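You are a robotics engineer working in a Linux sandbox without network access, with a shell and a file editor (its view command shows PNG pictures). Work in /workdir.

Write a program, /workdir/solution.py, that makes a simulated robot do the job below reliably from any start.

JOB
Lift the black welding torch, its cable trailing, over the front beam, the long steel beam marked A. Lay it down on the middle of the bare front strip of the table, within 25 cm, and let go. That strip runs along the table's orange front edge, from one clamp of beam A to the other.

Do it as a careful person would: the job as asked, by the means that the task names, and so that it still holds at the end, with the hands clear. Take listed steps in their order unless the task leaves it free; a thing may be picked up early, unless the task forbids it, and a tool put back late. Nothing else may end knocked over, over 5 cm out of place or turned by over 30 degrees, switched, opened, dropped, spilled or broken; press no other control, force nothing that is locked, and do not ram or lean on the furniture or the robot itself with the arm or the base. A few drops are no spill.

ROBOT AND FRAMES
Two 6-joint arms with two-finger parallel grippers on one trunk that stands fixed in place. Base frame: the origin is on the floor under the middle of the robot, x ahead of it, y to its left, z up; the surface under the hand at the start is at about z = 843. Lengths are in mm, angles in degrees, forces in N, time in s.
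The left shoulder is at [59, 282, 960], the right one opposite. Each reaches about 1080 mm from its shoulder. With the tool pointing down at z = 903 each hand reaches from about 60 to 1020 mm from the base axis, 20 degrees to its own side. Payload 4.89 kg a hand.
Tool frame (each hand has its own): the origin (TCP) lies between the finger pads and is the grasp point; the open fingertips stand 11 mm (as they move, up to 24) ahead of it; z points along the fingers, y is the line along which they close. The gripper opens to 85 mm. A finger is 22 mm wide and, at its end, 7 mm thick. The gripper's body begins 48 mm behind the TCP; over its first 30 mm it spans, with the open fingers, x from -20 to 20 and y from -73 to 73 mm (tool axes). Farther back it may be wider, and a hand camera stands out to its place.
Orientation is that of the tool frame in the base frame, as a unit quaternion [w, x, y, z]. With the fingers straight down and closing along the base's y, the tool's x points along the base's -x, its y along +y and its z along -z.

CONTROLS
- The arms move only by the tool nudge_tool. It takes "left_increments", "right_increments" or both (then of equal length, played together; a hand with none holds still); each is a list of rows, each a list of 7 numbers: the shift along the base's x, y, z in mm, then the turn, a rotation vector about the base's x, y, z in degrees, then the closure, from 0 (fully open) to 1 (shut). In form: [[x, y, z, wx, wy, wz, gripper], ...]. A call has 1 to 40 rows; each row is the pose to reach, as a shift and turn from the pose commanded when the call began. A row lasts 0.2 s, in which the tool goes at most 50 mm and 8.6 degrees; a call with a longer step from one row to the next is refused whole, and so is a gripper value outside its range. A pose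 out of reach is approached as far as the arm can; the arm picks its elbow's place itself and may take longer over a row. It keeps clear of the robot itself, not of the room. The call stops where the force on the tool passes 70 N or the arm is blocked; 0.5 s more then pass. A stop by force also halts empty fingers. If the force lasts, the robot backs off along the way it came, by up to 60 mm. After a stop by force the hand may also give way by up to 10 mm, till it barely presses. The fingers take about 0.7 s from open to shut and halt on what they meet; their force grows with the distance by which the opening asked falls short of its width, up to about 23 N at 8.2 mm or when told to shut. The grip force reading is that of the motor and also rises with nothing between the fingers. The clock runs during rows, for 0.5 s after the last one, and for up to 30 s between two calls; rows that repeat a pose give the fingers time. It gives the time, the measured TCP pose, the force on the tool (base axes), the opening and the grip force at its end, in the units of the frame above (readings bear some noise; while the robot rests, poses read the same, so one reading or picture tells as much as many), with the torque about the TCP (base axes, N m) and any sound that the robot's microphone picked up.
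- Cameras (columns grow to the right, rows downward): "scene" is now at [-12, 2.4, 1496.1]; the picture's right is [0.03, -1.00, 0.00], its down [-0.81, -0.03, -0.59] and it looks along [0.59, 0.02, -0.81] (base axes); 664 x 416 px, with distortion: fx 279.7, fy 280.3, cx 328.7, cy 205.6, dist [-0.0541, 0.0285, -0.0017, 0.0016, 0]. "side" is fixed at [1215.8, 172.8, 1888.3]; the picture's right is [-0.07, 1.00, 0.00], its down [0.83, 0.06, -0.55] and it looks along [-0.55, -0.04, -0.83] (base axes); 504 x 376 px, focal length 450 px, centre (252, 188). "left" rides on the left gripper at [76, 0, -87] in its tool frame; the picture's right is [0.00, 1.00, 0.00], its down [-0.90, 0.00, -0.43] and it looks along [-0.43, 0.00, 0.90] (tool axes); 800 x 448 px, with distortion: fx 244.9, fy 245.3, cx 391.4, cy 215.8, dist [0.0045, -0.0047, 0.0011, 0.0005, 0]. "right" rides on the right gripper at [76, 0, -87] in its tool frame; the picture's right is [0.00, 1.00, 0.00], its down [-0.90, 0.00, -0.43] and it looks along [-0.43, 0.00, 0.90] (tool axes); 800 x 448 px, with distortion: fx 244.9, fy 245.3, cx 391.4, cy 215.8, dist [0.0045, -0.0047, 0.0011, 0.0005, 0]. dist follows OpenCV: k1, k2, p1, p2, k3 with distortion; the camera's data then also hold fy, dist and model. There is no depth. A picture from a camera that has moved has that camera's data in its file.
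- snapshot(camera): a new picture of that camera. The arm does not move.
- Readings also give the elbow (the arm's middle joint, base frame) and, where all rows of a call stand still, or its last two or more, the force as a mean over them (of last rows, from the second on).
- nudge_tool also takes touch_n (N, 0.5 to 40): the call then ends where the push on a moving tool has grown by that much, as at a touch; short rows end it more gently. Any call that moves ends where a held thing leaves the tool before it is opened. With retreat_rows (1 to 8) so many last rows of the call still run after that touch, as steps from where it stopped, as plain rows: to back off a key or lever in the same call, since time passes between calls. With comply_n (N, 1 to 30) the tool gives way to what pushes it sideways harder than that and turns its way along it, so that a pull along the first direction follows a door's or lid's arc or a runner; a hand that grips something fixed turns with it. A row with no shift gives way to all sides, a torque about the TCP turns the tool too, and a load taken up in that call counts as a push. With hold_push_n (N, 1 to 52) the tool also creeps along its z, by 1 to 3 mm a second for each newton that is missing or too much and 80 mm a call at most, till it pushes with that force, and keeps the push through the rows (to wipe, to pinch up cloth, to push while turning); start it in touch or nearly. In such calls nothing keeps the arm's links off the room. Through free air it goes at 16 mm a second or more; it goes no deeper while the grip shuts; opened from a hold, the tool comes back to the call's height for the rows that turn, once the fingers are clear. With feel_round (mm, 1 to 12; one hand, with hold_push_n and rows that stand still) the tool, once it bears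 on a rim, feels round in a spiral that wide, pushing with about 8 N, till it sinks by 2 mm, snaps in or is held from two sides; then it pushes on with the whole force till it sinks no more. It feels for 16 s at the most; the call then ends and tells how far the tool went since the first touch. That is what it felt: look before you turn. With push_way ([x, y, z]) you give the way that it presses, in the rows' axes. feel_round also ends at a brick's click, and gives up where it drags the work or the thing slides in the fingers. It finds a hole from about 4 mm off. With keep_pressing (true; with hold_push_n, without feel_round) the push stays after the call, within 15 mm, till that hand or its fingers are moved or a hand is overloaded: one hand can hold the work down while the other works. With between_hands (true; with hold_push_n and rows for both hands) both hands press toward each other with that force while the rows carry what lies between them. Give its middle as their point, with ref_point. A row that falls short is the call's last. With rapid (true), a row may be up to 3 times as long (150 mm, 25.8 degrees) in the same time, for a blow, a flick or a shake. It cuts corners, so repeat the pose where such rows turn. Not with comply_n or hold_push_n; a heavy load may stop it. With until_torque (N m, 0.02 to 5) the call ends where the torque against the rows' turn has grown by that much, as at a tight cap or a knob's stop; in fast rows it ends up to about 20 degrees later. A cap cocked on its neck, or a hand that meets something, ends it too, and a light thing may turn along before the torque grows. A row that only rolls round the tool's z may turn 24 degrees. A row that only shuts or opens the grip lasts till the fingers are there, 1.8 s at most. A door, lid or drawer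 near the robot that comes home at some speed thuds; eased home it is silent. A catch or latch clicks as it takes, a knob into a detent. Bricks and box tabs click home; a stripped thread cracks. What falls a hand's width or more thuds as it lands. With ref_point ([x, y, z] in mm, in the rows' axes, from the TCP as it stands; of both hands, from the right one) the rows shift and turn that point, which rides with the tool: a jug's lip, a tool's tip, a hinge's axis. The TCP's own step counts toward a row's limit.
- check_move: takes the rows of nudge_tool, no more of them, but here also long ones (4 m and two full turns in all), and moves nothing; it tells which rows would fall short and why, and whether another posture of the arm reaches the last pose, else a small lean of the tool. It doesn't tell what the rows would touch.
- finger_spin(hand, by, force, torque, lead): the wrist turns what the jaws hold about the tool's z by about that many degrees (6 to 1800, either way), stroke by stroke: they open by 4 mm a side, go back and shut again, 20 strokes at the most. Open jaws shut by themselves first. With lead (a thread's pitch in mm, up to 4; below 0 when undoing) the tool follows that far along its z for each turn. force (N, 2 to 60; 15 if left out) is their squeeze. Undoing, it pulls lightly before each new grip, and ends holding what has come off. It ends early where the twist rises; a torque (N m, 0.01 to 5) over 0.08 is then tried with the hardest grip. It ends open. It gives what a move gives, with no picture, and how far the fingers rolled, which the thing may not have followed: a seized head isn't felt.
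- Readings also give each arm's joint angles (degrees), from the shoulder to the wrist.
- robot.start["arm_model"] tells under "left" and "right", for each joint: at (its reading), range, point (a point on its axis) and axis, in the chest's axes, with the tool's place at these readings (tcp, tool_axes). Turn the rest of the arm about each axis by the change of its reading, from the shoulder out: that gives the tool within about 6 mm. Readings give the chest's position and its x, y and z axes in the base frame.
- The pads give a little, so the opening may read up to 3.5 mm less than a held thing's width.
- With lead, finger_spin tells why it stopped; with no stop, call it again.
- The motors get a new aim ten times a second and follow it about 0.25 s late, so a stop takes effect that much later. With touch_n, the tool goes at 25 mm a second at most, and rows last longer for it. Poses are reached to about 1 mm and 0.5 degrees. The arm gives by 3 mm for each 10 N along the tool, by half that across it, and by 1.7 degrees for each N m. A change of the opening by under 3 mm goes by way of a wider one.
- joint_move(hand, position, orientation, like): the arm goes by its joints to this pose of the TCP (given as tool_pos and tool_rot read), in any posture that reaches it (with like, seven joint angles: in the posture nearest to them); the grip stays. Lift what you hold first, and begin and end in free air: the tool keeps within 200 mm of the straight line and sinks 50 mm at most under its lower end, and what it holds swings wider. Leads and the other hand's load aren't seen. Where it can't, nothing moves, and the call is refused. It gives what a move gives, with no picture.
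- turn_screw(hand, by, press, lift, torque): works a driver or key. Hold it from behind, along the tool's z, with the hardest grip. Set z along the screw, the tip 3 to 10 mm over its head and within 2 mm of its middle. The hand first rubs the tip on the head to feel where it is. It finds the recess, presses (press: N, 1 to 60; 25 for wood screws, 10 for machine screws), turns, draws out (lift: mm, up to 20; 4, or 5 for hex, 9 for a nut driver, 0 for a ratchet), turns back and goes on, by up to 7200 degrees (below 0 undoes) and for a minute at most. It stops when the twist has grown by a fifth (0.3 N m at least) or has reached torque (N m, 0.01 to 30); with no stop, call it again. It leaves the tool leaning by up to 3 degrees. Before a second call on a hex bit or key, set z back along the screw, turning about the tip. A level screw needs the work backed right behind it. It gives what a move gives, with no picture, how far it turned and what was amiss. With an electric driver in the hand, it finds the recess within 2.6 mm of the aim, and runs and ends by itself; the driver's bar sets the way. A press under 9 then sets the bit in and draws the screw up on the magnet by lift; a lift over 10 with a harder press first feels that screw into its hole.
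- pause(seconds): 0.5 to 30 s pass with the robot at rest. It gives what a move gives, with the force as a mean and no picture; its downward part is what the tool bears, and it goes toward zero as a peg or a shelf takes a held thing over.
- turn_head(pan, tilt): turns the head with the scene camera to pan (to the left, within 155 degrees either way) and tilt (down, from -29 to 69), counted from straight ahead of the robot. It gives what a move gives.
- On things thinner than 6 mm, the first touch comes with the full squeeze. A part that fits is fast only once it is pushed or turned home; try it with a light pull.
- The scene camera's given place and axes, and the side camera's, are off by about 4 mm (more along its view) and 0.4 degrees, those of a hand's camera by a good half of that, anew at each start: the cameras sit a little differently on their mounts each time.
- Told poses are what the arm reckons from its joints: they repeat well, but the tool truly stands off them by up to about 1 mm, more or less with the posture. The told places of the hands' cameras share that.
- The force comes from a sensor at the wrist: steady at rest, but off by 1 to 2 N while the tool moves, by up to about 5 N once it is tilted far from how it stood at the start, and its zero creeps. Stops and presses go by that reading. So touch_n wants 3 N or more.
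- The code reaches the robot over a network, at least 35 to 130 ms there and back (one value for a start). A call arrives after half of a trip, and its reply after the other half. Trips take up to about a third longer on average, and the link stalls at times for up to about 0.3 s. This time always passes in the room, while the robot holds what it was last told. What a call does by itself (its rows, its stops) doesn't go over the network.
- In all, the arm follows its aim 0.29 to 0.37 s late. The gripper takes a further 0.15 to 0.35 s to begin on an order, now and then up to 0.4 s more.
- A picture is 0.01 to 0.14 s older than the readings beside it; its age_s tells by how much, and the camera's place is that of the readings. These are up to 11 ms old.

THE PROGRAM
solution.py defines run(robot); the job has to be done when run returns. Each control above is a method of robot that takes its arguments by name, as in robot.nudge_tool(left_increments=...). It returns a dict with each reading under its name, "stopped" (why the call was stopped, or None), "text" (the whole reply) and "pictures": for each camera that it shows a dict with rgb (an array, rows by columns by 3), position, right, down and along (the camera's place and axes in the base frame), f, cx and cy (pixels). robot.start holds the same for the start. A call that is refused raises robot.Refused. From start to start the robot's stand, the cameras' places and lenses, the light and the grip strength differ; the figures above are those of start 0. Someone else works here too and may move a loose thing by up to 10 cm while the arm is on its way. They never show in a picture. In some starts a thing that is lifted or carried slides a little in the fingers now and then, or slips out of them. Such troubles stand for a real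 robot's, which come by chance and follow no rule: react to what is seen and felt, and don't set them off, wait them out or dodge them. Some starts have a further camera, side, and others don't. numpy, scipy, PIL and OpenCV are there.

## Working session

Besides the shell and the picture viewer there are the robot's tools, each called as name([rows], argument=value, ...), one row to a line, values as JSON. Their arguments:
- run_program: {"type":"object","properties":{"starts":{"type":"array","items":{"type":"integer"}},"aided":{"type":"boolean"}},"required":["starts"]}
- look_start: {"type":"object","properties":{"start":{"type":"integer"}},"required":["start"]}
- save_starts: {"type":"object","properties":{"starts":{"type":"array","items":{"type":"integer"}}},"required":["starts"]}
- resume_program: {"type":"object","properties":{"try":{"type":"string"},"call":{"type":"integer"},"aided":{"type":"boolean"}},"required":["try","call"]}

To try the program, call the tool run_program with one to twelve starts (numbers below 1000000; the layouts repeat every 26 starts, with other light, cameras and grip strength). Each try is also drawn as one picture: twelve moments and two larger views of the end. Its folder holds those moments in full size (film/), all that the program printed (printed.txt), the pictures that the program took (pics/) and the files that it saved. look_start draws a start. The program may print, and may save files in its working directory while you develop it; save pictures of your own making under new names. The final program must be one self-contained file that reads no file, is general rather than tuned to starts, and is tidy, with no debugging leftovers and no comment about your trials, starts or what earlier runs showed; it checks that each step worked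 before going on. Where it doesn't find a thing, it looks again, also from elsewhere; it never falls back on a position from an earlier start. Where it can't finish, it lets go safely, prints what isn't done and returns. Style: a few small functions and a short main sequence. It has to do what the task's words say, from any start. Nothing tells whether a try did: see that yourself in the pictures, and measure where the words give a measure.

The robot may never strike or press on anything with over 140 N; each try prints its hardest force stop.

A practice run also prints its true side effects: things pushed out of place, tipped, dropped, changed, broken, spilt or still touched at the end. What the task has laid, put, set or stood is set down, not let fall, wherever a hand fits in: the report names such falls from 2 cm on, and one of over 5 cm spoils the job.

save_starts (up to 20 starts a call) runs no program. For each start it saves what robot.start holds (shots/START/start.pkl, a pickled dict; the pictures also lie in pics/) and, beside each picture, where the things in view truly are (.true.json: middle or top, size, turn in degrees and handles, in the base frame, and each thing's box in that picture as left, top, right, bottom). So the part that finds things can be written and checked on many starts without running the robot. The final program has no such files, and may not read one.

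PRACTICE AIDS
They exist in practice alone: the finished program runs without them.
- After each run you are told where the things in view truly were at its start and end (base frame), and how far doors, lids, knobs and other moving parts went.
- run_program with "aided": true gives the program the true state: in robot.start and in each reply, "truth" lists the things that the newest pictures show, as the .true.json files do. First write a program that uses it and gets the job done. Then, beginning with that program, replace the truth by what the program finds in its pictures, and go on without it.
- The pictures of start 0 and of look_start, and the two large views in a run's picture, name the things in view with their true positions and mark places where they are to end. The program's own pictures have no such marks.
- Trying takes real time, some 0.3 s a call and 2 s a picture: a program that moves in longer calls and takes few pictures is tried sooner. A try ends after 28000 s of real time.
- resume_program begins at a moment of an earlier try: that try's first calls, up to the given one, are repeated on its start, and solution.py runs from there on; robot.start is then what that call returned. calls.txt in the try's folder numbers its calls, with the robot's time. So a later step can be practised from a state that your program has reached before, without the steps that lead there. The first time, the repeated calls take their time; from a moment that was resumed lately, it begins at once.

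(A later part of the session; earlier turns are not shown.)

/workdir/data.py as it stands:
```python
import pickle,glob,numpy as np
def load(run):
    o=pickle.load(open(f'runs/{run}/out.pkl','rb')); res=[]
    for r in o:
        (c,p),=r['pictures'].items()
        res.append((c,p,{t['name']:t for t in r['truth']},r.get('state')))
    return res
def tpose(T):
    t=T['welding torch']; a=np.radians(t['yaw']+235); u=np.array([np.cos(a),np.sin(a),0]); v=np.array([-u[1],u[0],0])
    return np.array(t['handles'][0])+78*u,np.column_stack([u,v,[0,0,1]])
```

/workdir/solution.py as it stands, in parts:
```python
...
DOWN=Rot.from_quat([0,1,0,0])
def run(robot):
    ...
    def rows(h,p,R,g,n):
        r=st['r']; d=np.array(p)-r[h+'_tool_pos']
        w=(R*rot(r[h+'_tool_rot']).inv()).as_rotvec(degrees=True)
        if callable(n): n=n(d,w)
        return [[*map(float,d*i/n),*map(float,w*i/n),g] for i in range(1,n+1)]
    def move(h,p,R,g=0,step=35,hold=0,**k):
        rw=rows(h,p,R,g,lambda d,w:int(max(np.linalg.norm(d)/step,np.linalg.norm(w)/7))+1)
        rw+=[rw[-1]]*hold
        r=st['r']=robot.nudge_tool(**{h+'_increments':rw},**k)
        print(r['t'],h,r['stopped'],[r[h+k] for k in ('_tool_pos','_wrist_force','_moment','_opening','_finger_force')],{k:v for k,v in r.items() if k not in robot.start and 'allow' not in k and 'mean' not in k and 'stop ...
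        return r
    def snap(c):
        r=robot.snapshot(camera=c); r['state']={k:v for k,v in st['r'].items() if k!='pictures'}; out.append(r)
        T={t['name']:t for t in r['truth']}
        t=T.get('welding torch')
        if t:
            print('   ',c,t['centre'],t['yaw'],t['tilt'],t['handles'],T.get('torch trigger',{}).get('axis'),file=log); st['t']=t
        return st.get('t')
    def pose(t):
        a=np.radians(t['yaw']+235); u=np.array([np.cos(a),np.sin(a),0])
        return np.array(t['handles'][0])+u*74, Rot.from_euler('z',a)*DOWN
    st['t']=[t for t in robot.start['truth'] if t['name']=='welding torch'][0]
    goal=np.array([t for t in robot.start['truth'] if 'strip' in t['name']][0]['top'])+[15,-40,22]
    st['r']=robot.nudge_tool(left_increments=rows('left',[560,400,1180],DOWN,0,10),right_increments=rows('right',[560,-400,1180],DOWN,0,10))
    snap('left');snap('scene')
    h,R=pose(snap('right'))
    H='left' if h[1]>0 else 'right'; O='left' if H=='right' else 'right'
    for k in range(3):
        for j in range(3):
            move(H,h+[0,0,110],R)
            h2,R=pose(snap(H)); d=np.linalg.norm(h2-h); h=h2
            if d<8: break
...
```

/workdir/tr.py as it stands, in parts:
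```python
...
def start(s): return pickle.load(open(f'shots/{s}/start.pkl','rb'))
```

View /workdir/v/a.png

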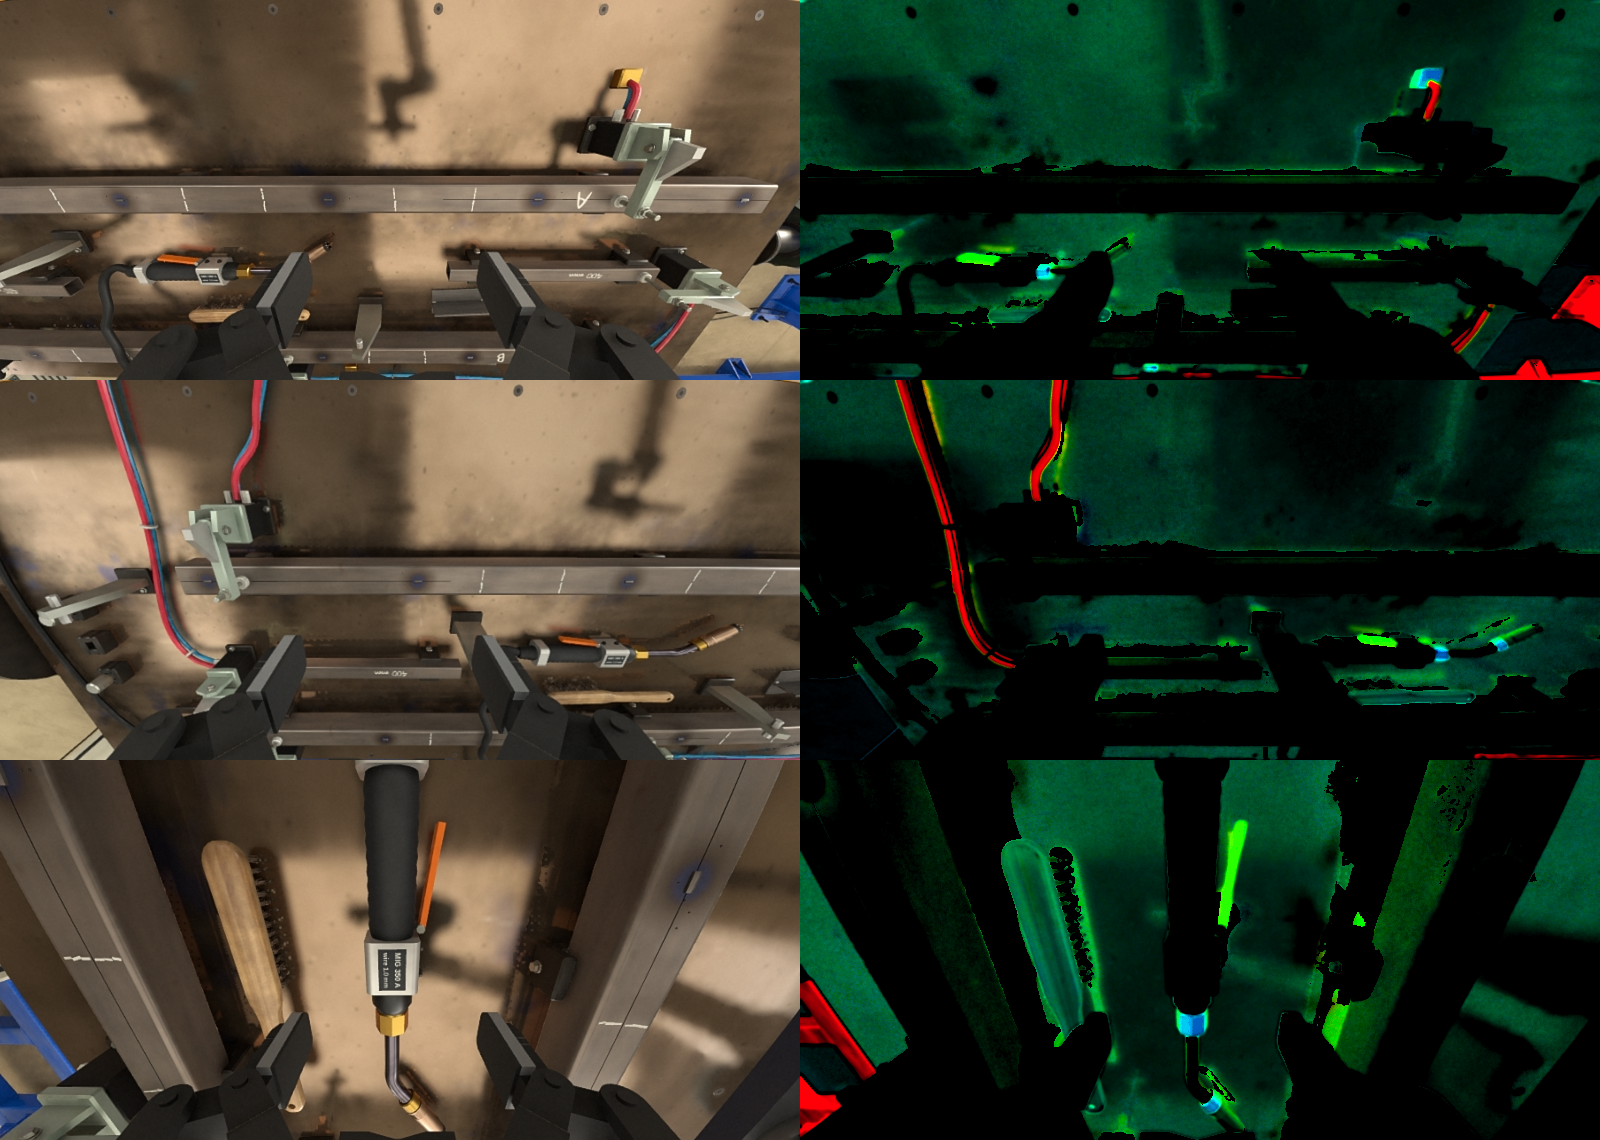

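```bash
cd /workdir; cp solution.py proto_aided.py; python3 - <<'E'
s=open('proto_aided.py').read()
head=s[:s.index("    st['r']=robot.nudge_tool(left_increments=rows('left',[560")]
body='''    def survey(x):
        st['r']=robot.nudge_tool(left_increments=rows('left',[x,380,1200],DOWN,0,16),right_increments=rows('right',[x,-380,1200],DOWN,0,16))
        snap('left');snap('right'); return snap('scene')
    off={525.9:100,518.7:60,594.0:35,614.6:15,617.4:-5,523.5:-25,515.4:-45,663.6:-70,607.9:-100}[robot.start['left_tool_pos'][0]]
    h,R=pose(survey(640))
    H='left' if h[1]>0 else 'right'; O='left' if H=='right' else 'right'
    move(H,h+[0,0,120],R); snap(H); snap(O)
    move(H,h+[0,0,4],R,step=15); snap(H); snap(O)
    move(H,h+[0,0,4],R,1,hold=3)
    move(H,h+[0,0,125],R,1,step=15); snap(H); snap(O)
    p=h+[off-175,0,125]
    move(H,p,R,1,step=20)
    move(H,p,R,0.42,hold=6)
    move(H,p+[0,0,60],R,0)
    survey(640)
    h,R=pose(survey(500))
    move(H,[h[0],h[1],h[2]+120],R); snap(H); snap(O); snap('side')
    pickle.dump(out,open('out.pkl','wb')); log.close()
'''
open('solution.py','w').write(head+body)
E
```

```text
(no output)
```

run_program(starts=[1,2,3,4,5,6,7,8,9], aided=true)

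```text
start 1: the program ran to its end; ended at 33 s after 29 calls; force stops 0; side effects: torch was dropped, not set down; picture: runs/005_start1/film.png
truly, at the start (base frame, mm): welding torch middle [724.0, 14.0, 865.0], turned -145.0 degrees; fixture table front strip top [418.0, 30.0, 843.0], turned -90.0 degrees; steel beam middle [575.0, 85.0, 888.0], turned -90.0 degrees; spattered gas nozzle middle [707.0, 200.0, 865.0], turned -145.0 degrees; torch trigger middle [721.0, -77.0, 865.0], turned to -0.0 degrees (shut 0.0, open 9.0)
truly, at the end (base frame, mm): welding torch middle [667.0, 31.0, 865.0], turned -138.0 degrees; fixture table front strip top [418.0, 30.0, 843.0], turned -90.0 degrees; torch trigger middle [676.0, -59.0, 865.0], turned to -0.0 degrees (shut 0.0, open 9.0); steel beam middle [575.0, 85.0, 888.0], turned -90.0 degrees; wire brush middle [865.0, 30.0, 863.0], turned -88.0 degrees; spattered gas nozzle middle [628.0, 214.0, 863.0], turned -139.0 degrees; steel beam middle [950.0, 30.0, 888.0], turned -90.0 degrees; back centre clamp arm middle [995.0, 120.0, 951.0], turned to -0.4 degrees (shut -6.0, open 95.0); front left clamp arm middle [530.0, 700.0, 951.0], turned to -0.4 degrees (shut -6.0, open 95.0)
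truly, parts that move: torch trigger turns from 0 (shut) to 9 (open) degrees: -0 at the start, -0 to -0 on the way, -0 at the end; front right clamp arm turns from -6 (shut) to 95 (open) degrees: -0.4 at the start, -0.4 to -0.4 on the way, -0.4 at the end; front left clamp arm turns from -6 (shut) to 95 (open) degrees: -0.4 at the start, -0.4 to -0.4 on the way, -0.4 at the end; middle right clamp arm turns from -6 (shut) to 95 (open) degrees: -0.7 at the start, -0.7 to -0.7 on the way, -0.7 at the end; back centre clamp arm turns from -6 (shut) to 95 (open) degrees: -0.4 at the start, -0.4 to -0.4 on the way, -0.4 at the end

start 2: the program ran to its end; ended at 32 s after 29 calls; force stops 0; side effects: torch was dropped, not set down; picture: runs/005_start2/film.png
truly, at the start (base frame, mm): welding torch middle [724.0, 64.0, 865.0], turned -145.0 degrees; fixture table front strip top [418.0, 80.0, 843.0], turned -90.0 degrees; steel beam middle [575.0, 135.0, 888.0], turned -90.0 degrees; spattered gas nozzle middle [707.0, 250.0, 865.0], turned -145.0 degrees; torch trigger middle [721.0, -27.0, 865.0], turned to -0.0 degrees (shut 0.0, open 9.0); short square tube middle [780.0, -460.0, 878.0], turned -90.0 degrees; front right clamp arm middle [530.0, -630.0, 951.0], turned to -0.4 degrees (shut -6.0, open 95.0)
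truly, at the end (base frame, mm): welding torch middle [728.0, 91.0, 865.0], turned -144.0 degrees; fixture table front strip top [418.0, 80.0, 843.0], turned -90.0 degrees; torch trigger middle [727.0, -1.0, 865.0], turned to -0.0 degrees (shut 0.0, open 9.0); wire brush middle [865.0, 80.0, 863.0], turned -88.0 degrees; steel beam middle [575.0, 135.0, 888.0], turned -90.0 degrees; steel beam middle [950.0, 80.0, 888.0], turned -90.0 degrees; spattered gas nozzle middle [708.0, 276.0, 864.0], turned -145.0 degrees; back centre clamp arm middle [995.0, 170.0, 951.0], turned to -0.4 degrees (shut -6.0, open 95.0); front right clamp arm middle [530.0, -630.0, 951.0], turned to -0.4 degrees (shut -6.0, open 95.0); short square tube middle [780.0, -460.0, 878.0], turned -90.0 degrees
truly, parts that move: torch trigger turns from 0 (shut) to 9 (open) degrees: -0 at the start, -0 to -0 on the way, -0 at the end; front right clamp arm turns from -6 (shut) to 95 (open) degrees: -0.4 at the start, -0.4 to -0.4 on the way, -0.4 at the end; middle right clamp arm turns from -6 (shut) to 95 (open) degrees: -0.7 at the start, -0.7 to -0.7 on the way, -0.7 at the end; back centre clamp arm turns from -6 (shut) to 95 (open) degrees: -0.4 at the start, -0.4 to -0.4 on the way, -0.4 at the end; front left clamp arm turns from -6 (shut) to 95 (open) degrees: -0.4 at the start, -0.4 to -0.4 on the way, -0.4 at the end

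start 3: the program ran to its end; ended at 36 s after 29 calls; force stops 0; side effects: torch was dropped, not set down; picture: runs/005_start3/film.png
truly, at the start (base frame, mm): welding torch middle [774.0, 64.0, 865.0], turned -145.0 degrees; fixture table front strip top [468.0, 80.0, 843.0], turned -90.0 degrees; steel beam middle [625.0, 135.0, 888.0], turned -90.0 degrees; spattered gas nozzle middle [757.0, 250.0, 865.0], turned -145.0 degrees; torch trigger middle [771.0, -27.0, 865.0], turned to -0.0 degrees (shut 0.0, open 9.0)
truly, at the end (base frame, mm): welding torch middle [676.0, 76.0, 900.0], turned -129.0 degrees; fixture table front strip top [468.0, 80.0, 843.0], turned -90.0 degrees; torch trigger middle [697.0, -12.0, 884.0], turned to -0.0 degrees (shut 0.0, open 9.0); steel beam middle [625.0, 135.0, 888.0], turned -90.0 degrees; spattered gas nozzle middle [614.0, 249.0, 933.0], turned -130.0 degrees; wire brush middle [915.0, 80.0, 863.0], turned -88.0 degrees; steel beam middle [1000.0, 80.0, 888.0], turned -90.0 degrees; back centre clamp arm middle [1045.0, 170.0, 951.0], turned to -0.4 degrees (shut -6.0, open 95.0); front right clamp arm middle [580.0, -630.0, 951.0], turned to -0.4 degrees (shut -6.0, open 95.0)
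truly, parts that move: torch trigger turns from 0 (shut) to 9 (open) degrees: -0 at the start, -0 to -0 on the way, -0 at the end; front right clamp arm turns from -6 (shut) to 95 (open) degrees: -0.4 at the start, -0.4 to -0.4 on the way, -0.4 at the end; middle right clamp arm turns from -6 (shut) to 95 (open) degrees: -0.7 at the start, -0.7 to -0.7 on the way, -0.7 at the end; front left clamp arm turns from -6 (shut) to 95 (open) degrees: -0.4 at the start, -0.4 to -0.4 on the way, -0.4 at the end; back centre clamp arm turns from -6 (shut) to 95 (open) degrees: -0.4 at the start, -0.4 to -0.4 on the way, -0.4 at the end

start 4: the program ran to its end; ended at 34 s after 29 calls; force stops 0; side effects: none; picture: runs/005_start4/film.png
truly, at the start (base frame, mm): welding torch middle [724.0, 14.0, 865.0], turned -145.0 degrees; fixture table front strip top [418.0, 30.0, 843.0], turned -90.0 degrees; spattered gas nozzle middle [707.0, 200.0, 865.0], turned -145.0 degrees; steel beam middle [575.0, 85.0, 888.0], turned -90.0 degrees; torch trigger middle [721.0, -77.0, 865.0], turned to -0.0 degrees (shut 0.0, open 9.0); short square tube middle [780.0, -510.0, 878.0], turned -90.0 degrees; wire brush middle [865.0, 30.0, 863.0], turned -88.0 degrees; tee joint test piece middle [850.0, 500.0, 865.0], turned -87.0 degrees; back centre clamp arm middle [995.0, 120.0, 951.0], turned to -0.4 degrees (shut -6.0, open 95.0)
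truly, at the end (base frame, mm): welding torch middle [545.0, -17.0, 944.0], turned -101.0 degrees; fixture table front strip top [418.0, 30.0, 843.0], turned -90.0 degrees; torch trigger middle [606.0, -82.0, 926.0], turned to -0.0 degrees (shut 0.0, open 9.0); steel beam middle [575.0, 85.0, 888.0], turned -90.0 degrees; spattered gas nozzle middle [404.0, 100.0, 978.0], turned -100.0 degrees; wire brush middle [865.0, 30.0, 863.0], turned -88.0 degrees; steel beam middle [950.0, 30.0, 888.0], turned -90.0 degrees; front left clamp arm middle [530.0, 700.0, 951.0], turned to -0.4 degrees (shut -6.0, open 95.0); back centre clamp arm middle [995.0, 120.0, 951.0], turned to -0.4 degrees (shut -6.0, open 95.0)
truly, parts that move: torch trigger turns from 0 (shut) to 9 (open) degrees: -0 at the start, -0 to -0 on the way, -0 at the end; back centre clamp arm turns from -6 (shut) to 95 (open) degrees: -0.4 at the start, -0.4 to -0.4 on the way, -0.4 at the end; front right clamp arm turns from -6 (shut) to 95 (open) degrees: -0.4 at the start, -0.4 to -0.4 on the way, -0.4 at the end; front left clamp arm turns from -6 (shut) to 95 (open) degrees: -0.4 at the start, -0.4 to -0.4 on the way, -0.4 at the end; middle right clamp arm turns from -6 (shut) to 95 (open) degrees: -0.7 at the start, -0.7 to -0.7 on the way, -0.7 at the end

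start 5: the program ran to its end; ended at 34 s after 29 calls; force stops 0; side effects: torch was dropped, not set down; welding torch was let fall 5 cm into its place; picture: runs/005_start5/film.png
truly, at the start (base frame, mm): welding torch middle [724.0, 64.0, 865.0], turned -145.0 degrees; fixture table front strip top [418.0, 80.0, 843.0], turned -90.0 degrees; spattered gas nozzle middle [707.0, 250.0, 865.0], turned -145.0 degrees; steel beam middle [575.0, 135.0, 888.0], turned -90.0 degrees; tee joint test piece middle [850.0, 550.0, 865.0], turned -87.0 degrees; torch trigger middle [721.0, -27.0, 865.0], turned to -0.0 degrees (shut 0.0, open 9.0); front left clamp arm middle [530.0, 750.0, 951.0], turned to -0.4 degrees (shut -6.0, open 95.0); short square tube middle [740.0, 710.0, 878.0], turned -90.0 degrees; front right clamp arm middle [530.0, -630.0, 951.0], turned to -0.4 degrees (shut -6.0, open 95.0); short square tube middle [780.0, -460.0, 878.0], turned -90.0 degrees
truly, at the end (base frame, mm): welding torch middle [529.0, 34.0, 939.0], turned -105.0 degrees; fixture table front strip top [418.0, 80.0, 843.0], turned -90.0 degrees; torch trigger middle [586.0, -37.0, 931.0], turned to -0.0 degrees (shut 0.0, open 9.0); steel beam middle [575.0, 135.0, 888.0], turned -90.0 degrees; spattered gas nozzle middle [396.0, 164.0, 957.0], turned -105.0 degrees; wire brush middle [865.0, 80.0, 863.0], turned -88.0 degrees; front right clamp arm middle [530.0, -630.0, 951.0], turned to -0.4 degrees (shut -6.0, open 95.0); steel beam middle [950.0, 80.0, 888.0], turned -90.0 degrees; short square tube middle [780.0, -460.0, 878.0], turned -90.0 degrees
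truly, parts that move: torch trigger turns from 0 (shut) to 9 (open) degrees: -0 at the start, -0 to -0 on the way, -0 at the end; front left clamp arm turns from -6 (shut) to 95 (open) degrees: -0.4 at the start, -0.4 to -0.4 on the way, -0.4 at the end; front right clamp arm turns from -6 (shut) to 95 (open) degrees: -0.4 at the start, -0.4 to -0.4 on the way, -0.4 at the end; middle right clamp arm turns from -6 (shut) to 95 (open) degrees: -0.7 at the start, -0.7 to -0.7 on the way, -0.7 at the end; back centre clamp arm turns from -6 (shut) to 95 (open) degrees: -0.4 at the start, -0.4 to -0.4 on the way, -0.4 at the end

start 6: the program ran to its end; ended at 36 s after 29 calls; force stops 0; side effects: none; picture: runs/005_start6/film.png
truly, at the start (base frame, mm): welding torch middle [774.0, 64.0, 865.0], turned -145.0 degrees; fixture table front strip top [468.0, 80.0, 843.0], turned -90.0 degrees; steel beam middle [625.0, 135.0, 888.0], turned -90.0 degrees; short square tube middle [830.0, -460.0, 878.0], turned -90.0 degrees; front right clamp arm middle [580.0, -630.0, 951.0], turned to -0.4 degrees (shut -6.0, open 95.0); torch trigger middle [771.0, -27.0, 865.0], turned to -0.0 degrees (shut 0.0, open 9.0); spattered gas nozzle middle [757.0, 250.0, 865.0], turned -145.0 degrees; middle right clamp arm middle [830.0, -674.0, 949.0], turned to -0.7 degrees (shut -6.0, open 95.0)
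truly, at the end (base frame, mm): welding torch middle [503.0, 17.0, 911.0], turned -93.0 degrees; fixture table front strip top [468.0, 80.0, 843.0], turned -90.0 degrees; torch trigger middle [574.0, -30.0, 944.0], turned to -0.0 degrees (shut 0.0, open 9.0); steel beam middle [625.0, 135.0, 888.0], turned -90.0 degrees; spattered gas nozzle middle [346.0, 99.0, 854.0], turned -93.0 degrees; front right clamp arm middle [580.0, -630.0, 951.0], turned to -0.4 degrees (shut -6.0, open 95.0); wire brush middle [915.0, 80.0, 863.0], turned -88.0 degrees
truly, parts that move: front right clamp arm turns from -6 (shut) to 95 (open) degrees: -0.4 at the start, -0.4 to -0.4 on the way, -0.4 at the end; torch trigger turns from 0 (shut) to 9 (open) degrees: -0 at the start, -0 to -0 on the way, -0 at the end; middle right clamp arm turns from -6 (shut) to 95 (open) degrees: -0.7 at the start, -0.7 to -0.7 on the way, -0.7 at the end; front left clamp arm turns from -6 (shut) to 95 (open) degrees: -0.4 at the start, -0.4 to -0.4 on the way, -0.4 at the end; back centre clamp arm turns from -6 (shut) to 95 (open) degrees: -0.4 at the start, -0.4 to -0.4 on the way, -0.4 at the end

start 7: the program ran to its end; ended at 35 s after 29 calls; force stops 0; side effects: torch was dropped, not set down; picture: runs/005_start7/film.png
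truly, at the start (base frame, mm): welding torch middle [724.0, 14.0, 865.0], turned -145.0 degrees; fixture table front strip top [418.0, 30.0, 843.0], turned -90.0 degrees; steel beam middle [575.0, 85.0, 888.0], turned -90.0 degrees; torch trigger middle [721.0, -77.0, 865.0], turned to -0.0 degrees (shut 0.0, open 9.0); spattered gas nozzle middle [707.0, 200.0, 865.0], turned -145.0 degrees
truly, at the end (base frame, mm): welding torch middle [476.0, 6.0, 903.0], turned -128.0 degrees; fixture table front strip top [418.0, 30.0, 843.0], turned -90.0 degrees; torch trigger middle [504.0, -76.0, 931.0], turned to -0.0 degrees (shut 0.0, open 9.0); steel beam middle [575.0, 85.0, 888.0], turned -90.0 degrees; spattered gas nozzle middle [398.0, 170.0, 854.0], turned -130.0 degrees; wire brush middle [865.0, 30.0, 863.0], turned -88.0 degrees; front left clamp arm middle [530.0, 700.0, 951.0], turned to -0.4 degrees (shut -6.0, open 95.0)
truly, parts that move: torch trigger turns from 0 (shut) to 9 (open) degrees: -0 at the start, -0 to -0 on the way, -0 at the end; front right clamp arm turns from -6 (shut) to 95 (open) degrees: -0.4 at the start, -0.4 to -0.4 on the way, -0.4 at the end; front left clamp arm turns from -6 (shut) to 95 (open) degrees: -0.4 at the start, -0.4 to -0.4 on the way, -0.4 at the end; middle right clamp arm turns from -6 (shut) to 95 (open) degrees: -0.7 at the start, -0.7 to -0.7 on the way, -0.7 at the end; back centre clamp arm turns from -6 (shut) to 95 (open) degrees: -0.4 at the start, -0.4 to -0.4 on the way, -0.4 at the end

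start 8: the program ran to its end; ended at 33 s after 29 calls; force stops 0; side effects: torch was dropped, not set down; welding torch was let fall 9 cm into its place; picture: runs/005_start8/film.png
truly, at the start (base frame, mm): welding torch middle [724.0, 64.0, 865.0], turned -145.0 degrees; fixture table front strip top [418.0, 80.0, 843.0], turned -90.0 degrees; spattered gas nozzle middle [707.0, 250.0, 865.0], turned -145.0 degrees; steel beam middle [575.0, 135.0, 888.0], turned -90.0 degrees; torch trigger middle [721.0, -27.0, 865.0], turned to -0.0 degrees (shut 0.0, open 9.0); tee joint test piece middle [850.0, 550.0, 865.0], turned -87.0 degrees; back centre clamp arm middle [995.0, 170.0, 951.0], turned to -0.4 degrees (shut -6.0, open 95.0); wire brush middle [865.0, 80.0, 863.0], turned -88.0 degrees; short square tube middle [780.0, -460.0, 878.0], turned -90.0 degrees; front right clamp arm middle [530.0, -630.0, 951.0], turned to -0.4 degrees (shut -6.0, open 95.0); steel beam middle [950.0, 80.0, 888.0], turned -90.0 degrees; short square tube middle [740.0, 710.0, 878.0], turned -90.0 degrees
truly, at the end (base frame, mm): welding torch middle [472.0, 43.0, 873.0], turned -140.0 degrees; fixture table front strip top [418.0, 80.0, 843.0], turned -90.0 degrees; torch trigger middle [479.0, -47.0, 884.0], turned to -0.0 degrees (shut 0.0, open 9.0); steel beam middle [575.0, 135.0, 888.0], turned -90.0 degrees; spattered gas nozzle middle [437.0, 225.0, 854.0], turned -140.0 degrees; front right clamp arm middle [530.0, -630.0, 951.0], turned to -0.4 degrees (shut -6.0, open 95.0); wire brush middle [865.0, 80.0, 863.0], turned -88.0 degrees; short square tube middle [780.0, -460.0, 878.0], turned -90.0 degrees
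truly, parts that move: torch trigger turns from 0 (shut) to 9 (open) degrees: -0 at the start, -0 to -0 on the way, -0 at the end; back centre clamp arm turns from -6 (shut) to 95 (open) degrees: -0.4 at the start, -0.4 to -0.4 on the way, -0.4 at the end; front right clamp arm turns from -6 (shut) to 95 (open) degrees: -0.4 at the start, -0.4 to -0.4 on the way, -0.4 at the end; middle right clamp arm turns from -6 (shut) to 95 (open) degrees: -0.7 at the start, -0.7 to -0.7 on the way, -0.7 at the end; front left clamp arm turns from -6 (shut) to 95 (open) degrees: -0.4 at the start, -0.4 to -0.4 on the way, -0.4 at the end

start 9: the program ran to its end; ended at 35 s after 29 calls; force stops 0; side effects: torch was dropped, not set down; welding torch was let fall 10 cm into its place; picture: runs/005_start9/film.png
truly, at the start (base frame, mm): welding torch middle [774.0, 64.0, 865.0], turned -145.0 degrees; fixture table front strip top [468.0, 80.0, 843.0], turned -90.0 degrees; steel beam middle [625.0, 135.0, 888.0], turned -90.0 degrees; spattered gas nozzle middle [757.0, 250.0, 865.0], turned -145.0 degrees; torch trigger middle [771.0, -27.0, 865.0], turned to -0.0 degrees (shut 0.0, open 9.0)
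truly, at the end (base frame, mm): welding torch middle [504.0, 50.0, 866.0], turned -139.0 degrees; fixture table front strip top [468.0, 80.0, 843.0], turned -90.0 degrees; torch trigger middle [512.0, -41.0, 873.0], turned to -0.0 degrees (shut 0.0, open 9.0); steel beam middle [625.0, 135.0, 888.0], turned -90.0 degrees; spattered gas nozzle middle [466.0, 232.0, 854.0], turned -138.0 degrees; front right clamp arm middle [580.0, -630.0, 951.0], turned to -0.4 degrees (shut -6.0, open 95.0); wire brush middle [915.0, 80.0, 863.0], turned -88.0 degrees
truly, parts that move: torch trigger turns from 0 (shut) to 9 (open) degrees: -0 at the start, -0 to -0 on the way, -0 at the end; front right clamp arm turns from -6 (shut) to 95 (open) degrees: -0.4 at the start, -0.4 to -0.4 on the way, -0.4 at the end; middle right clamp arm turns from -6 (shut) to 95 (open) degrees: -0.7 at the start, -0.7 to -0.7 on the way, -0.7 at the end; front left clamp arm turns from -6 (shut) to 95 (open) degrees: -0.4 at the start, -0.4 to -0.4 on the way, -0.4 at the end; back centre clamp arm turns from -6 (shut) to 95 (open) degrees: -0.4 at the start, -0.4 to -0.4 on the way, -0.4 at the end
```

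```bash
cd /workdir; for s in 1 2 3 4 5 6 7 8 9; do tail -1 runs/005_start$s/log.txt; done; python3 -c "
from data import *; import cv2
ims=[]
for s in range(1,10):
    L=load(f'005_start{s}'); im=L[-5][1]['rgb'][40:330,400:800]
    ims.append(cv2.resize(im,None,fx=1.2,fy=1.2))
cv2.imwrite('v/a.png',np.vstack([np.hstack(ims[i:i+3]) for i in (0,3,6)])[:,:,::-1])"
```

```text
    side [667.0, 31.0, 865.0] -138.0 90 [[706.0, -67.0, 865.0]] [0.0, 0.0, 1.0]
    side [728.0, 91.0, 865.0] -144.0 90 [[756.0, -12.0, 865.0]] [0.0, 0.0, 1.0]
    side [676.0, 76.0, 900.0] -129.0 77 [[727.0, -15.0, 878.0]] [0.19, -0.13, 0.97]
    side [545.0, -17.0, 944.0] -101.0 81 [[635.0, -70.0, 924.0]] [0.14, -0.14, 0.98]
    side [529.0, 34.0, 939.0] -105.0 86 [[616.0, -27.0, 930.0]] [0.06, -0.07, 1.0]
    side [503.0, 17.0, 911.0] -93.0 90 [[601.0, -18.0, 934.0]] [0.04, 0.61, 0.79]
    side [476.0, 6.0, 903.0] -128.0 92 [[534.0, -80.0, 923.0]] [0.27, 0.39, 0.88]
    side [472.0, 43.0, 873.0] -140.0 89 [[509.0, -56.0, 880.0]] [0.17, 0.13, 0.98]
    side [504.0, 50.0, 866.0] -139.0 92 [[542.0, -49.0, 873.0]] [0.02, 0.07, 1.0]
```

View /workdir/v/a.png

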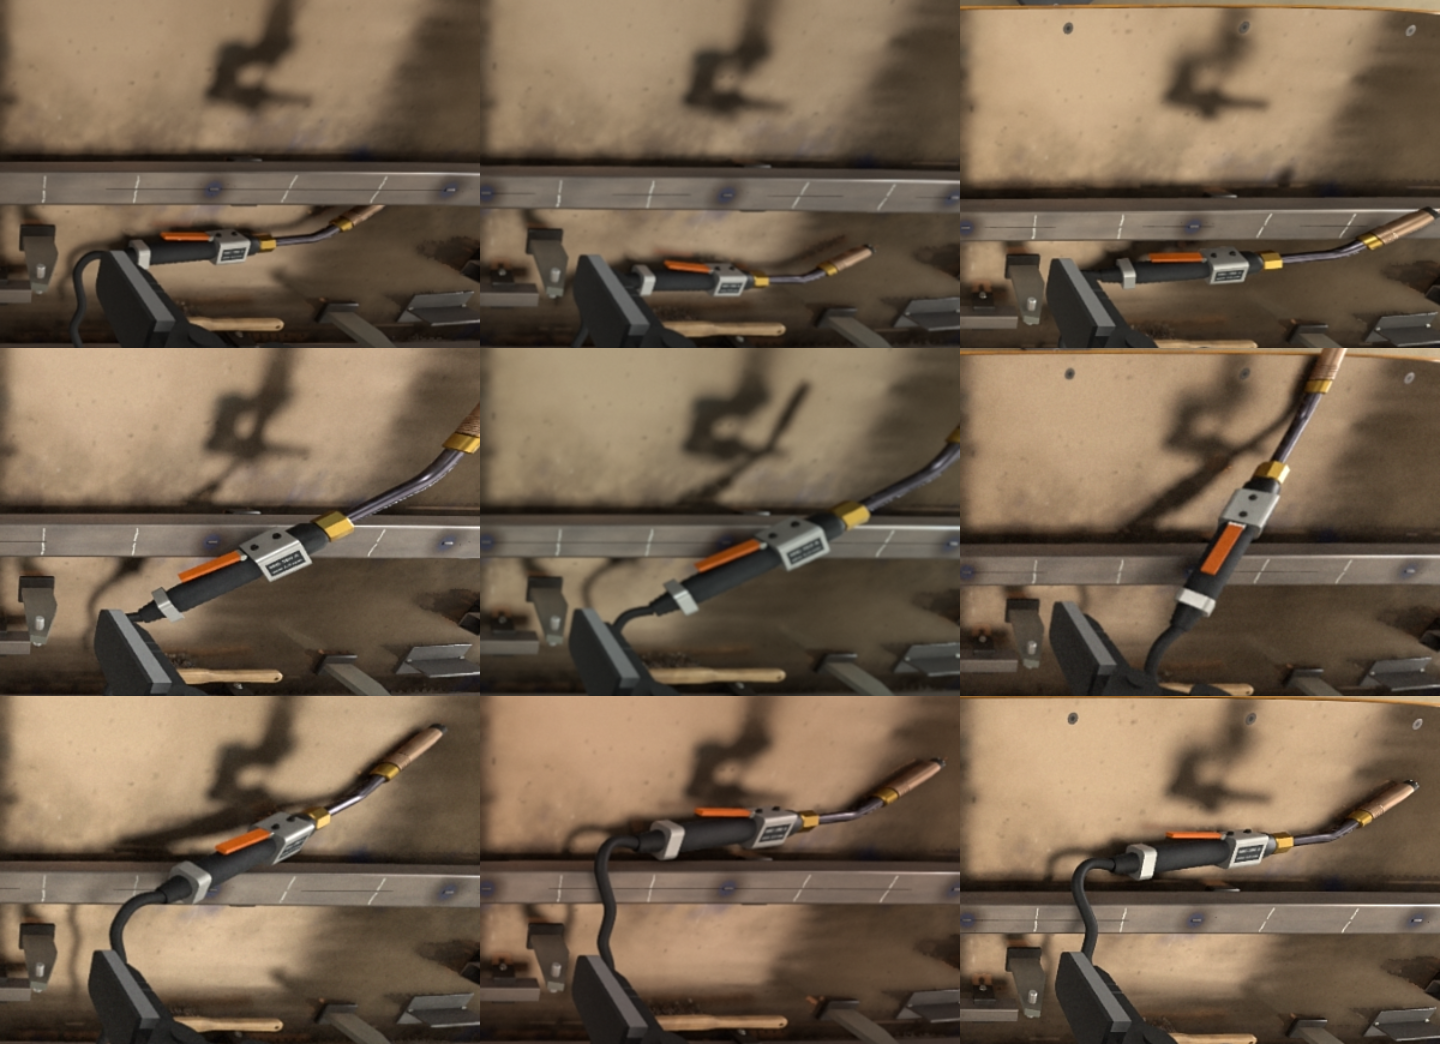

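```bash
cd /workdir; cp solution.py proto_drop.py; cat > vis.py <<'E'
import cv2
import numpy as np
from scipy.optimize import least_squares
from scipy.spatial.transform import Rotation

TABLE_Z = 843.0
BLOCK = 44.0
REST_Z = TABLE_Z + BLOCK / 2
BEAM_Z = TABLE_Z + 70
CLAMP_Z = TABLE_Z + 110
MARKS = np.array([[-104, 34.4, 0], [-33, 24.4, 0], [64, 0, 0], [181, 21, 0]])
CELL = 2.0
GRID = np.stack(np.meshgrid(np.arange(100, 1100, CELL), np.arange(-1000, 1000, CELL), indexing="ij"), -1)
norm = np.linalg.norm

def unit(v):
    return v / norm(v, axis=-1, keepdims=True)

def project(pic, points):
    d = points - pic["position"]
    depth = np.maximum(d @ pic["along"], 1.0)
    x, y = d @ pic["right"] / depth, d @ pic["down"] / depth
    k1, k2, p1, p2, k3 = pic.get("dist", np.zeros(5))
    r2 = x * x + y * y
    gain = 1 + r2 * (k1 + r2 * (k2 + r2 * k3))
    u = pic["cx"] + pic["f"] * (x * gain + 2 * p1 * x * y + p2 * (r2 + 2 * x * x))
    v = pic["cy"] + pic.get("fy", pic["f"]) * (y * gain + 2 * p2 * x * y + p1 * (r2 + 2 * y * y))
    return np.where(r2 < 4.5, [u, v], -10).astype(np.float32)

def plan_view(pic, height):
    rgb = cv2.GaussianBlur(np.asarray(pic["rgb"], np.float32), (0, 0), 0.7)
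    red, green, blue = rgb.reshape(-1, 3).T
    tan = (red > 1.2 * blue) & (green > 50)
    if tan.any():
        rgb[..., 1] *= np.median((red[tan] + blue[tan]) / (2 * green[tan]))
    u, v = project(pic, np.dstack([GRID, np.full(GRID.shape[:2], height)]))
    return cv2.split(cv2.cvtColor(cv2.remap(rgb, u, v, cv2.INTER_LINEAR), cv2.COLOR_RGB2HSV))

def blobs(mask, least, most):
    count, labels, stats, _ = cv2.connectedComponentsWithStats(mask.astype(np.uint8))
    return [GRID[labels == i] for i in range(1, count) if least < stats[i, cv2.CC_STAT_AREA] * CELL ** 2 < most]

def bar(points):
    spread, axes = np.linalg.eigh(np.cov(points.T))
    width, length = np.sqrt(12 * np.abs(spread))
    return points.mean(0), axes[:, 1], length, width

def masks(pic,height):
    hue, sat, val = plan_view(pic, height)
    return (hue > 12) & (hue < 30) & (sat > 0.66) & (sat * val > 70), (hue > 35) & (hue < 56) & (sat > 0.48) & (sat * val > 40)

def sight_marks(pic, height):
    orange, yellow = masks(pic,height)
    brass = [b for b in blobs(yellow, 100, 3000) if bar(b)[2] < 3.5 * bar(b)[3]]
    best, best_size = [], 0
    for trigger in blobs(orange, 200, 3500):
        middle, along, length, width = bar(trigger)
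        if not (45 < length < 140 and width < 0.45 * length):
            continue
        for nut in brass:
            reach = nut.mean(0) - middle
            if not (1.3 < norm(reach) / length < 2.6 and abs(unit(reach) @ along) > 0.9):
                continue
            half = along * np.sign(reach @ along) * length / 2
            rings = [r for r in brass if norm(r.mean(0) - nut.mean(0) - 0.9 * reach) < 0.55 * norm(reach)]
            rings = sorted(rings, key=len)[-1:]
            size = len(trigger) * len(nut) * (1 + len(rings))
            if size > best_size:
                best, best_size = [middle - half, middle + half] + [b.mean(0) for b in [nut] + rings], size
    return [(mark, pic["position"], unit(np.append(xy, height) - pic["position"])) for mark, xy in zip(MARKS, best)]

def fit_pose(views, height):
    marks, eyes, rays = (np.array(c) for c in zip(*sum(views, [])))
    seen = eyes + rays * ((height - eyes[:, 2]) / rays[:, 2])[:, None]
    heading = seen[2] - seen[0]
    flat = Rotation.from_euler("z", np.arctan2(heading[1], heading[0]))
    def misses(q):
        return np.cross((Rotation.from_rotvec(q[3:]) * flat).apply(marks) + q[:3] - eyes, rays)
    fit = least_squares(lambda q: np.r_[misses(q).ravel(), 4 * q[3:5]], np.r_[seen[1:3].mean(0), 0, 0, 0], loss="soft_l1", f_scale=2)
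    return fit.x[:3], Rotation.from_rotvec(fit.x[3:]) * flat, norm(misses(fit.x), axis=1)
E
cat >> data.py <<'E'
from scipy.spatial.transform import Rotation
def tpose6(T):
    t,g=T['welding torch'],T['torch trigger']
    A=[[-78,0,0],[24,26,0],[-30,24,0],[-86,35,0],[-30,24,100]]
    B=[t['handles'][0],t['centre'],g['pivot'],g['handles'][0],np.array(g['pivot'])+100*np.array(g['axis'])]
    if 'spattered gas nozzle' in T: A.append([210,43,0]);B.append(T['spattered gas nozzle']['centre'])
    A=np.array(A,float);B=np.array(B,float)
    R=Rotation.align_vectors(B-B.mean(0),A-A.mean(0))[0]
    return B.mean(0)-R.apply(A.mean(0)),R
E
cat > ev.py <<'E'
from data import *; from vis import *
import time
np.set_printoptions(precision=0,suppress=True,linewidth=200)
for s in range(1,10):
    L=load(f'005_start{s}')
    for name,idx in (('survey',(0,1)),('hover',(3,4)),('depth',(5,6)),('held',(7,8)),('sv640',(9,10)),('sv500',(12,13)),('hover2',(15,16))):
        T={}
        for i in idx: T.update(L[i][2])
        o,R=tpose6(T)
        h=REST_Z if name[0]=='s' else o[2]
        t=time.time(); V=[sight_marks(L[i][1],h) for i in idx]
        if all(V):
            p,Q,m=fit_pose(V,h)
            print(s,name,[len(v) for v in V],R.inv().apply(p-o),(R.inv()*Q).as_rotvec(degrees=True),'%.1f'%m.max())
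        else: print(s,name,[len(v) for v in V],'-----')
print(time.time()-t)
E
python3 ev.py
```

```text
Traceback (most recent call last):
  File "/workdir/ev.py", line 9, in <module>
    o,R=tpose6(T)
        ~~~~~~^^^
  File "/workdir/data.py", line 13, in tpose6
    t,g=T['welding torch'],T['torch trigger']
                           ~^^^^^^^^^^^^^^^^^
KeyError: 'torch trigger'
```

```bash
cd /workdir; sed -i "s/for i in idx: T.update(L\[i\]\[2\])/for i in (range(7) if idx[0]<7 else idx if idx[0]==7 else range(9,18)): T.update(L[i][2])/" ev.py; python3 ev.py
```

```text
1 survey [4, 4] [-5.  6. 15.] [-13.  -0.   0.] 6.1
1 hover [4, 4] [-7.  1. 14.] [-15.  -1.   0.] 3.8
1 depth [3, 0] -----
1 held [3, 0] -----
1 sv640 [4, 4] [-5.  6. 17.] [-17.  -0.   0.] 5.4
1 sv500 [4, 4] [-4.  7. 14.] [-14.  -1.   0.] 6.0
1 hover2 [4, 4] [-6.  1.  8.] [-1. -2.  0.] 5.6
2 survey [4, 4] [-5.  3. 13.] [-15.  -1.   0.] 3.9
2 hover [4, 4] [-2.  1.  8.] [-9. -1.  0.] 2.5
2 depth [3, 0] -----
2 held [3, 0] -----
2 sv640 [4, 4] [-4.  4. 13.] [-15.  -1.   0.] 3.2
2 sv500 [0, 4] -----
2 hover2 [4, 4] [-1.  1.  7.] [-8. -1.  0.] 2.5
3 survey [4, 4] [-2. -2.  6.] [-14.  -1.   0.] 4.7
3 hover [4, 4] [-3. -0.  8.] [-11.  -0.   0.] 3.0
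3 depth [0, 0] -----
3 held [0, 4] -----
3 sv640 [4, 4] [-3. -1.  6.] [-12.  -0.   1.] 2.9
3 sv500 [4, 4] [-3. -1.  4.] [-6. -1.  1.] 3.9
3 hover2 [4, 4] [-2.  1.  8.] [-11.   1.   0.] 3.5
4 survey [4, 4] [-2.  3. 12.] [-16.  -1.   0.] 3.2
4 hover [4, 4] [-3.  3. 10.] [-15.  -2.   0.] 2.9
4 depth [3, 0] -----
4 held [3, 0] -----
4 sv640 [0, 3] -----
4 sv500 [0, 4] -----
4 hover2 [4, 0] -----
5 survey [4, 4] [-7. -0. 12.] [-15.  -0.   0.] 2.8
5 hover [4, 4] [-2. -0.  9.] [-9. -1.  0.] 4.2
5 depth [3, 0] -----
5 held [3, 0] -----
5 sv640 [3, 3] [-6.  4.  3.] [26. -7. -0.] 6.7
5 sv500 [4, 4] [-8.  3. 11.] [-13.   3.   0.] 8.7
5 hover2 [4, 4] [-1.  1.  3.] [ 1. -1.  0.] 14.5
6 survey [4, 4] [-2.  3.  5.] [-14.  -1.   0.] 3.8
6 hover [4, 4] [0. 3. 4.] [-10.  -1.   0.] 2.1
6 depth [3, 0] -----
6 held [3, 4] [-3.  5.  9.] [-19.   0.   0.] 12.0
6 sv640 [3, 3] [2. 1. 2.] [-14.   2.   2.] 2.6
6 sv500 [4, 4] [1. 1. 2.] [-11.  -0.   1.] 7.5
6 hover2 [4, 4] [0. 3. 3.] [-11.  -1.   1.] 4.4
7 survey [4, 4] [-3.  0. 10.] [-12.  -1.   0.] 3.5
7 hover [4, 4] [-3. -1. 10.] [-13.  -1.  -0.] 3.1
7 depth [0, 0] -----
7 held [3, 0] -----
7 sv640 [3, 0] -----
7 sv500 [4, 4] [-5.  3.  6.] [-5. -0.  0.] 7.1
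7 hover2 [4, 4] [-5.  1.  9.] [-10.   0.   1.] 2.0
8 survey [4, 4] [-2.  1. 12.] [-15.  -1.   0.] 3.9
8 hover [4, 4] [ 1. -1.  7.] [-10.  -1.   0.] 1.8
8 depth [3, 4] [-1. -0.  5.] [-2. -1.  1.] 8.3
8 held [3, 0] -----
8 sv640 [4, 4] [-3.  1. 12.] [-13.  -1.   0.] 3.4
8 sv500 [4, 4] [-1.  2. 12.] [-22.  -1.   0.] 4.1
8 hover2 [4, 4] [-1.  1. 10.] [-15.  -1.   1.] 2.9
9 survey [4, 4] [-3.  4. 13.] [-14.  -1.   0.] 5.8
9 hover [4, 4] [1. 1. 7.] [-10.  -1.   0.] 3.6
9 depth [3, 0] -----
9 held [3, 4] [-0.  4. 12.] [-15.   0.   1.] 11.5
9 sv640 [4, 4] [-5.  2. 15.] [-13.   1.  -0.] 5.1
9 sv500 [4, 4] [-4.  4. 16.] [-19.  -0.   0.] 5.0
9 hover2 [4, 4] [-1.  2. 10.] [-14.  -0.   1.] 3.7
0.11821389198303223
```

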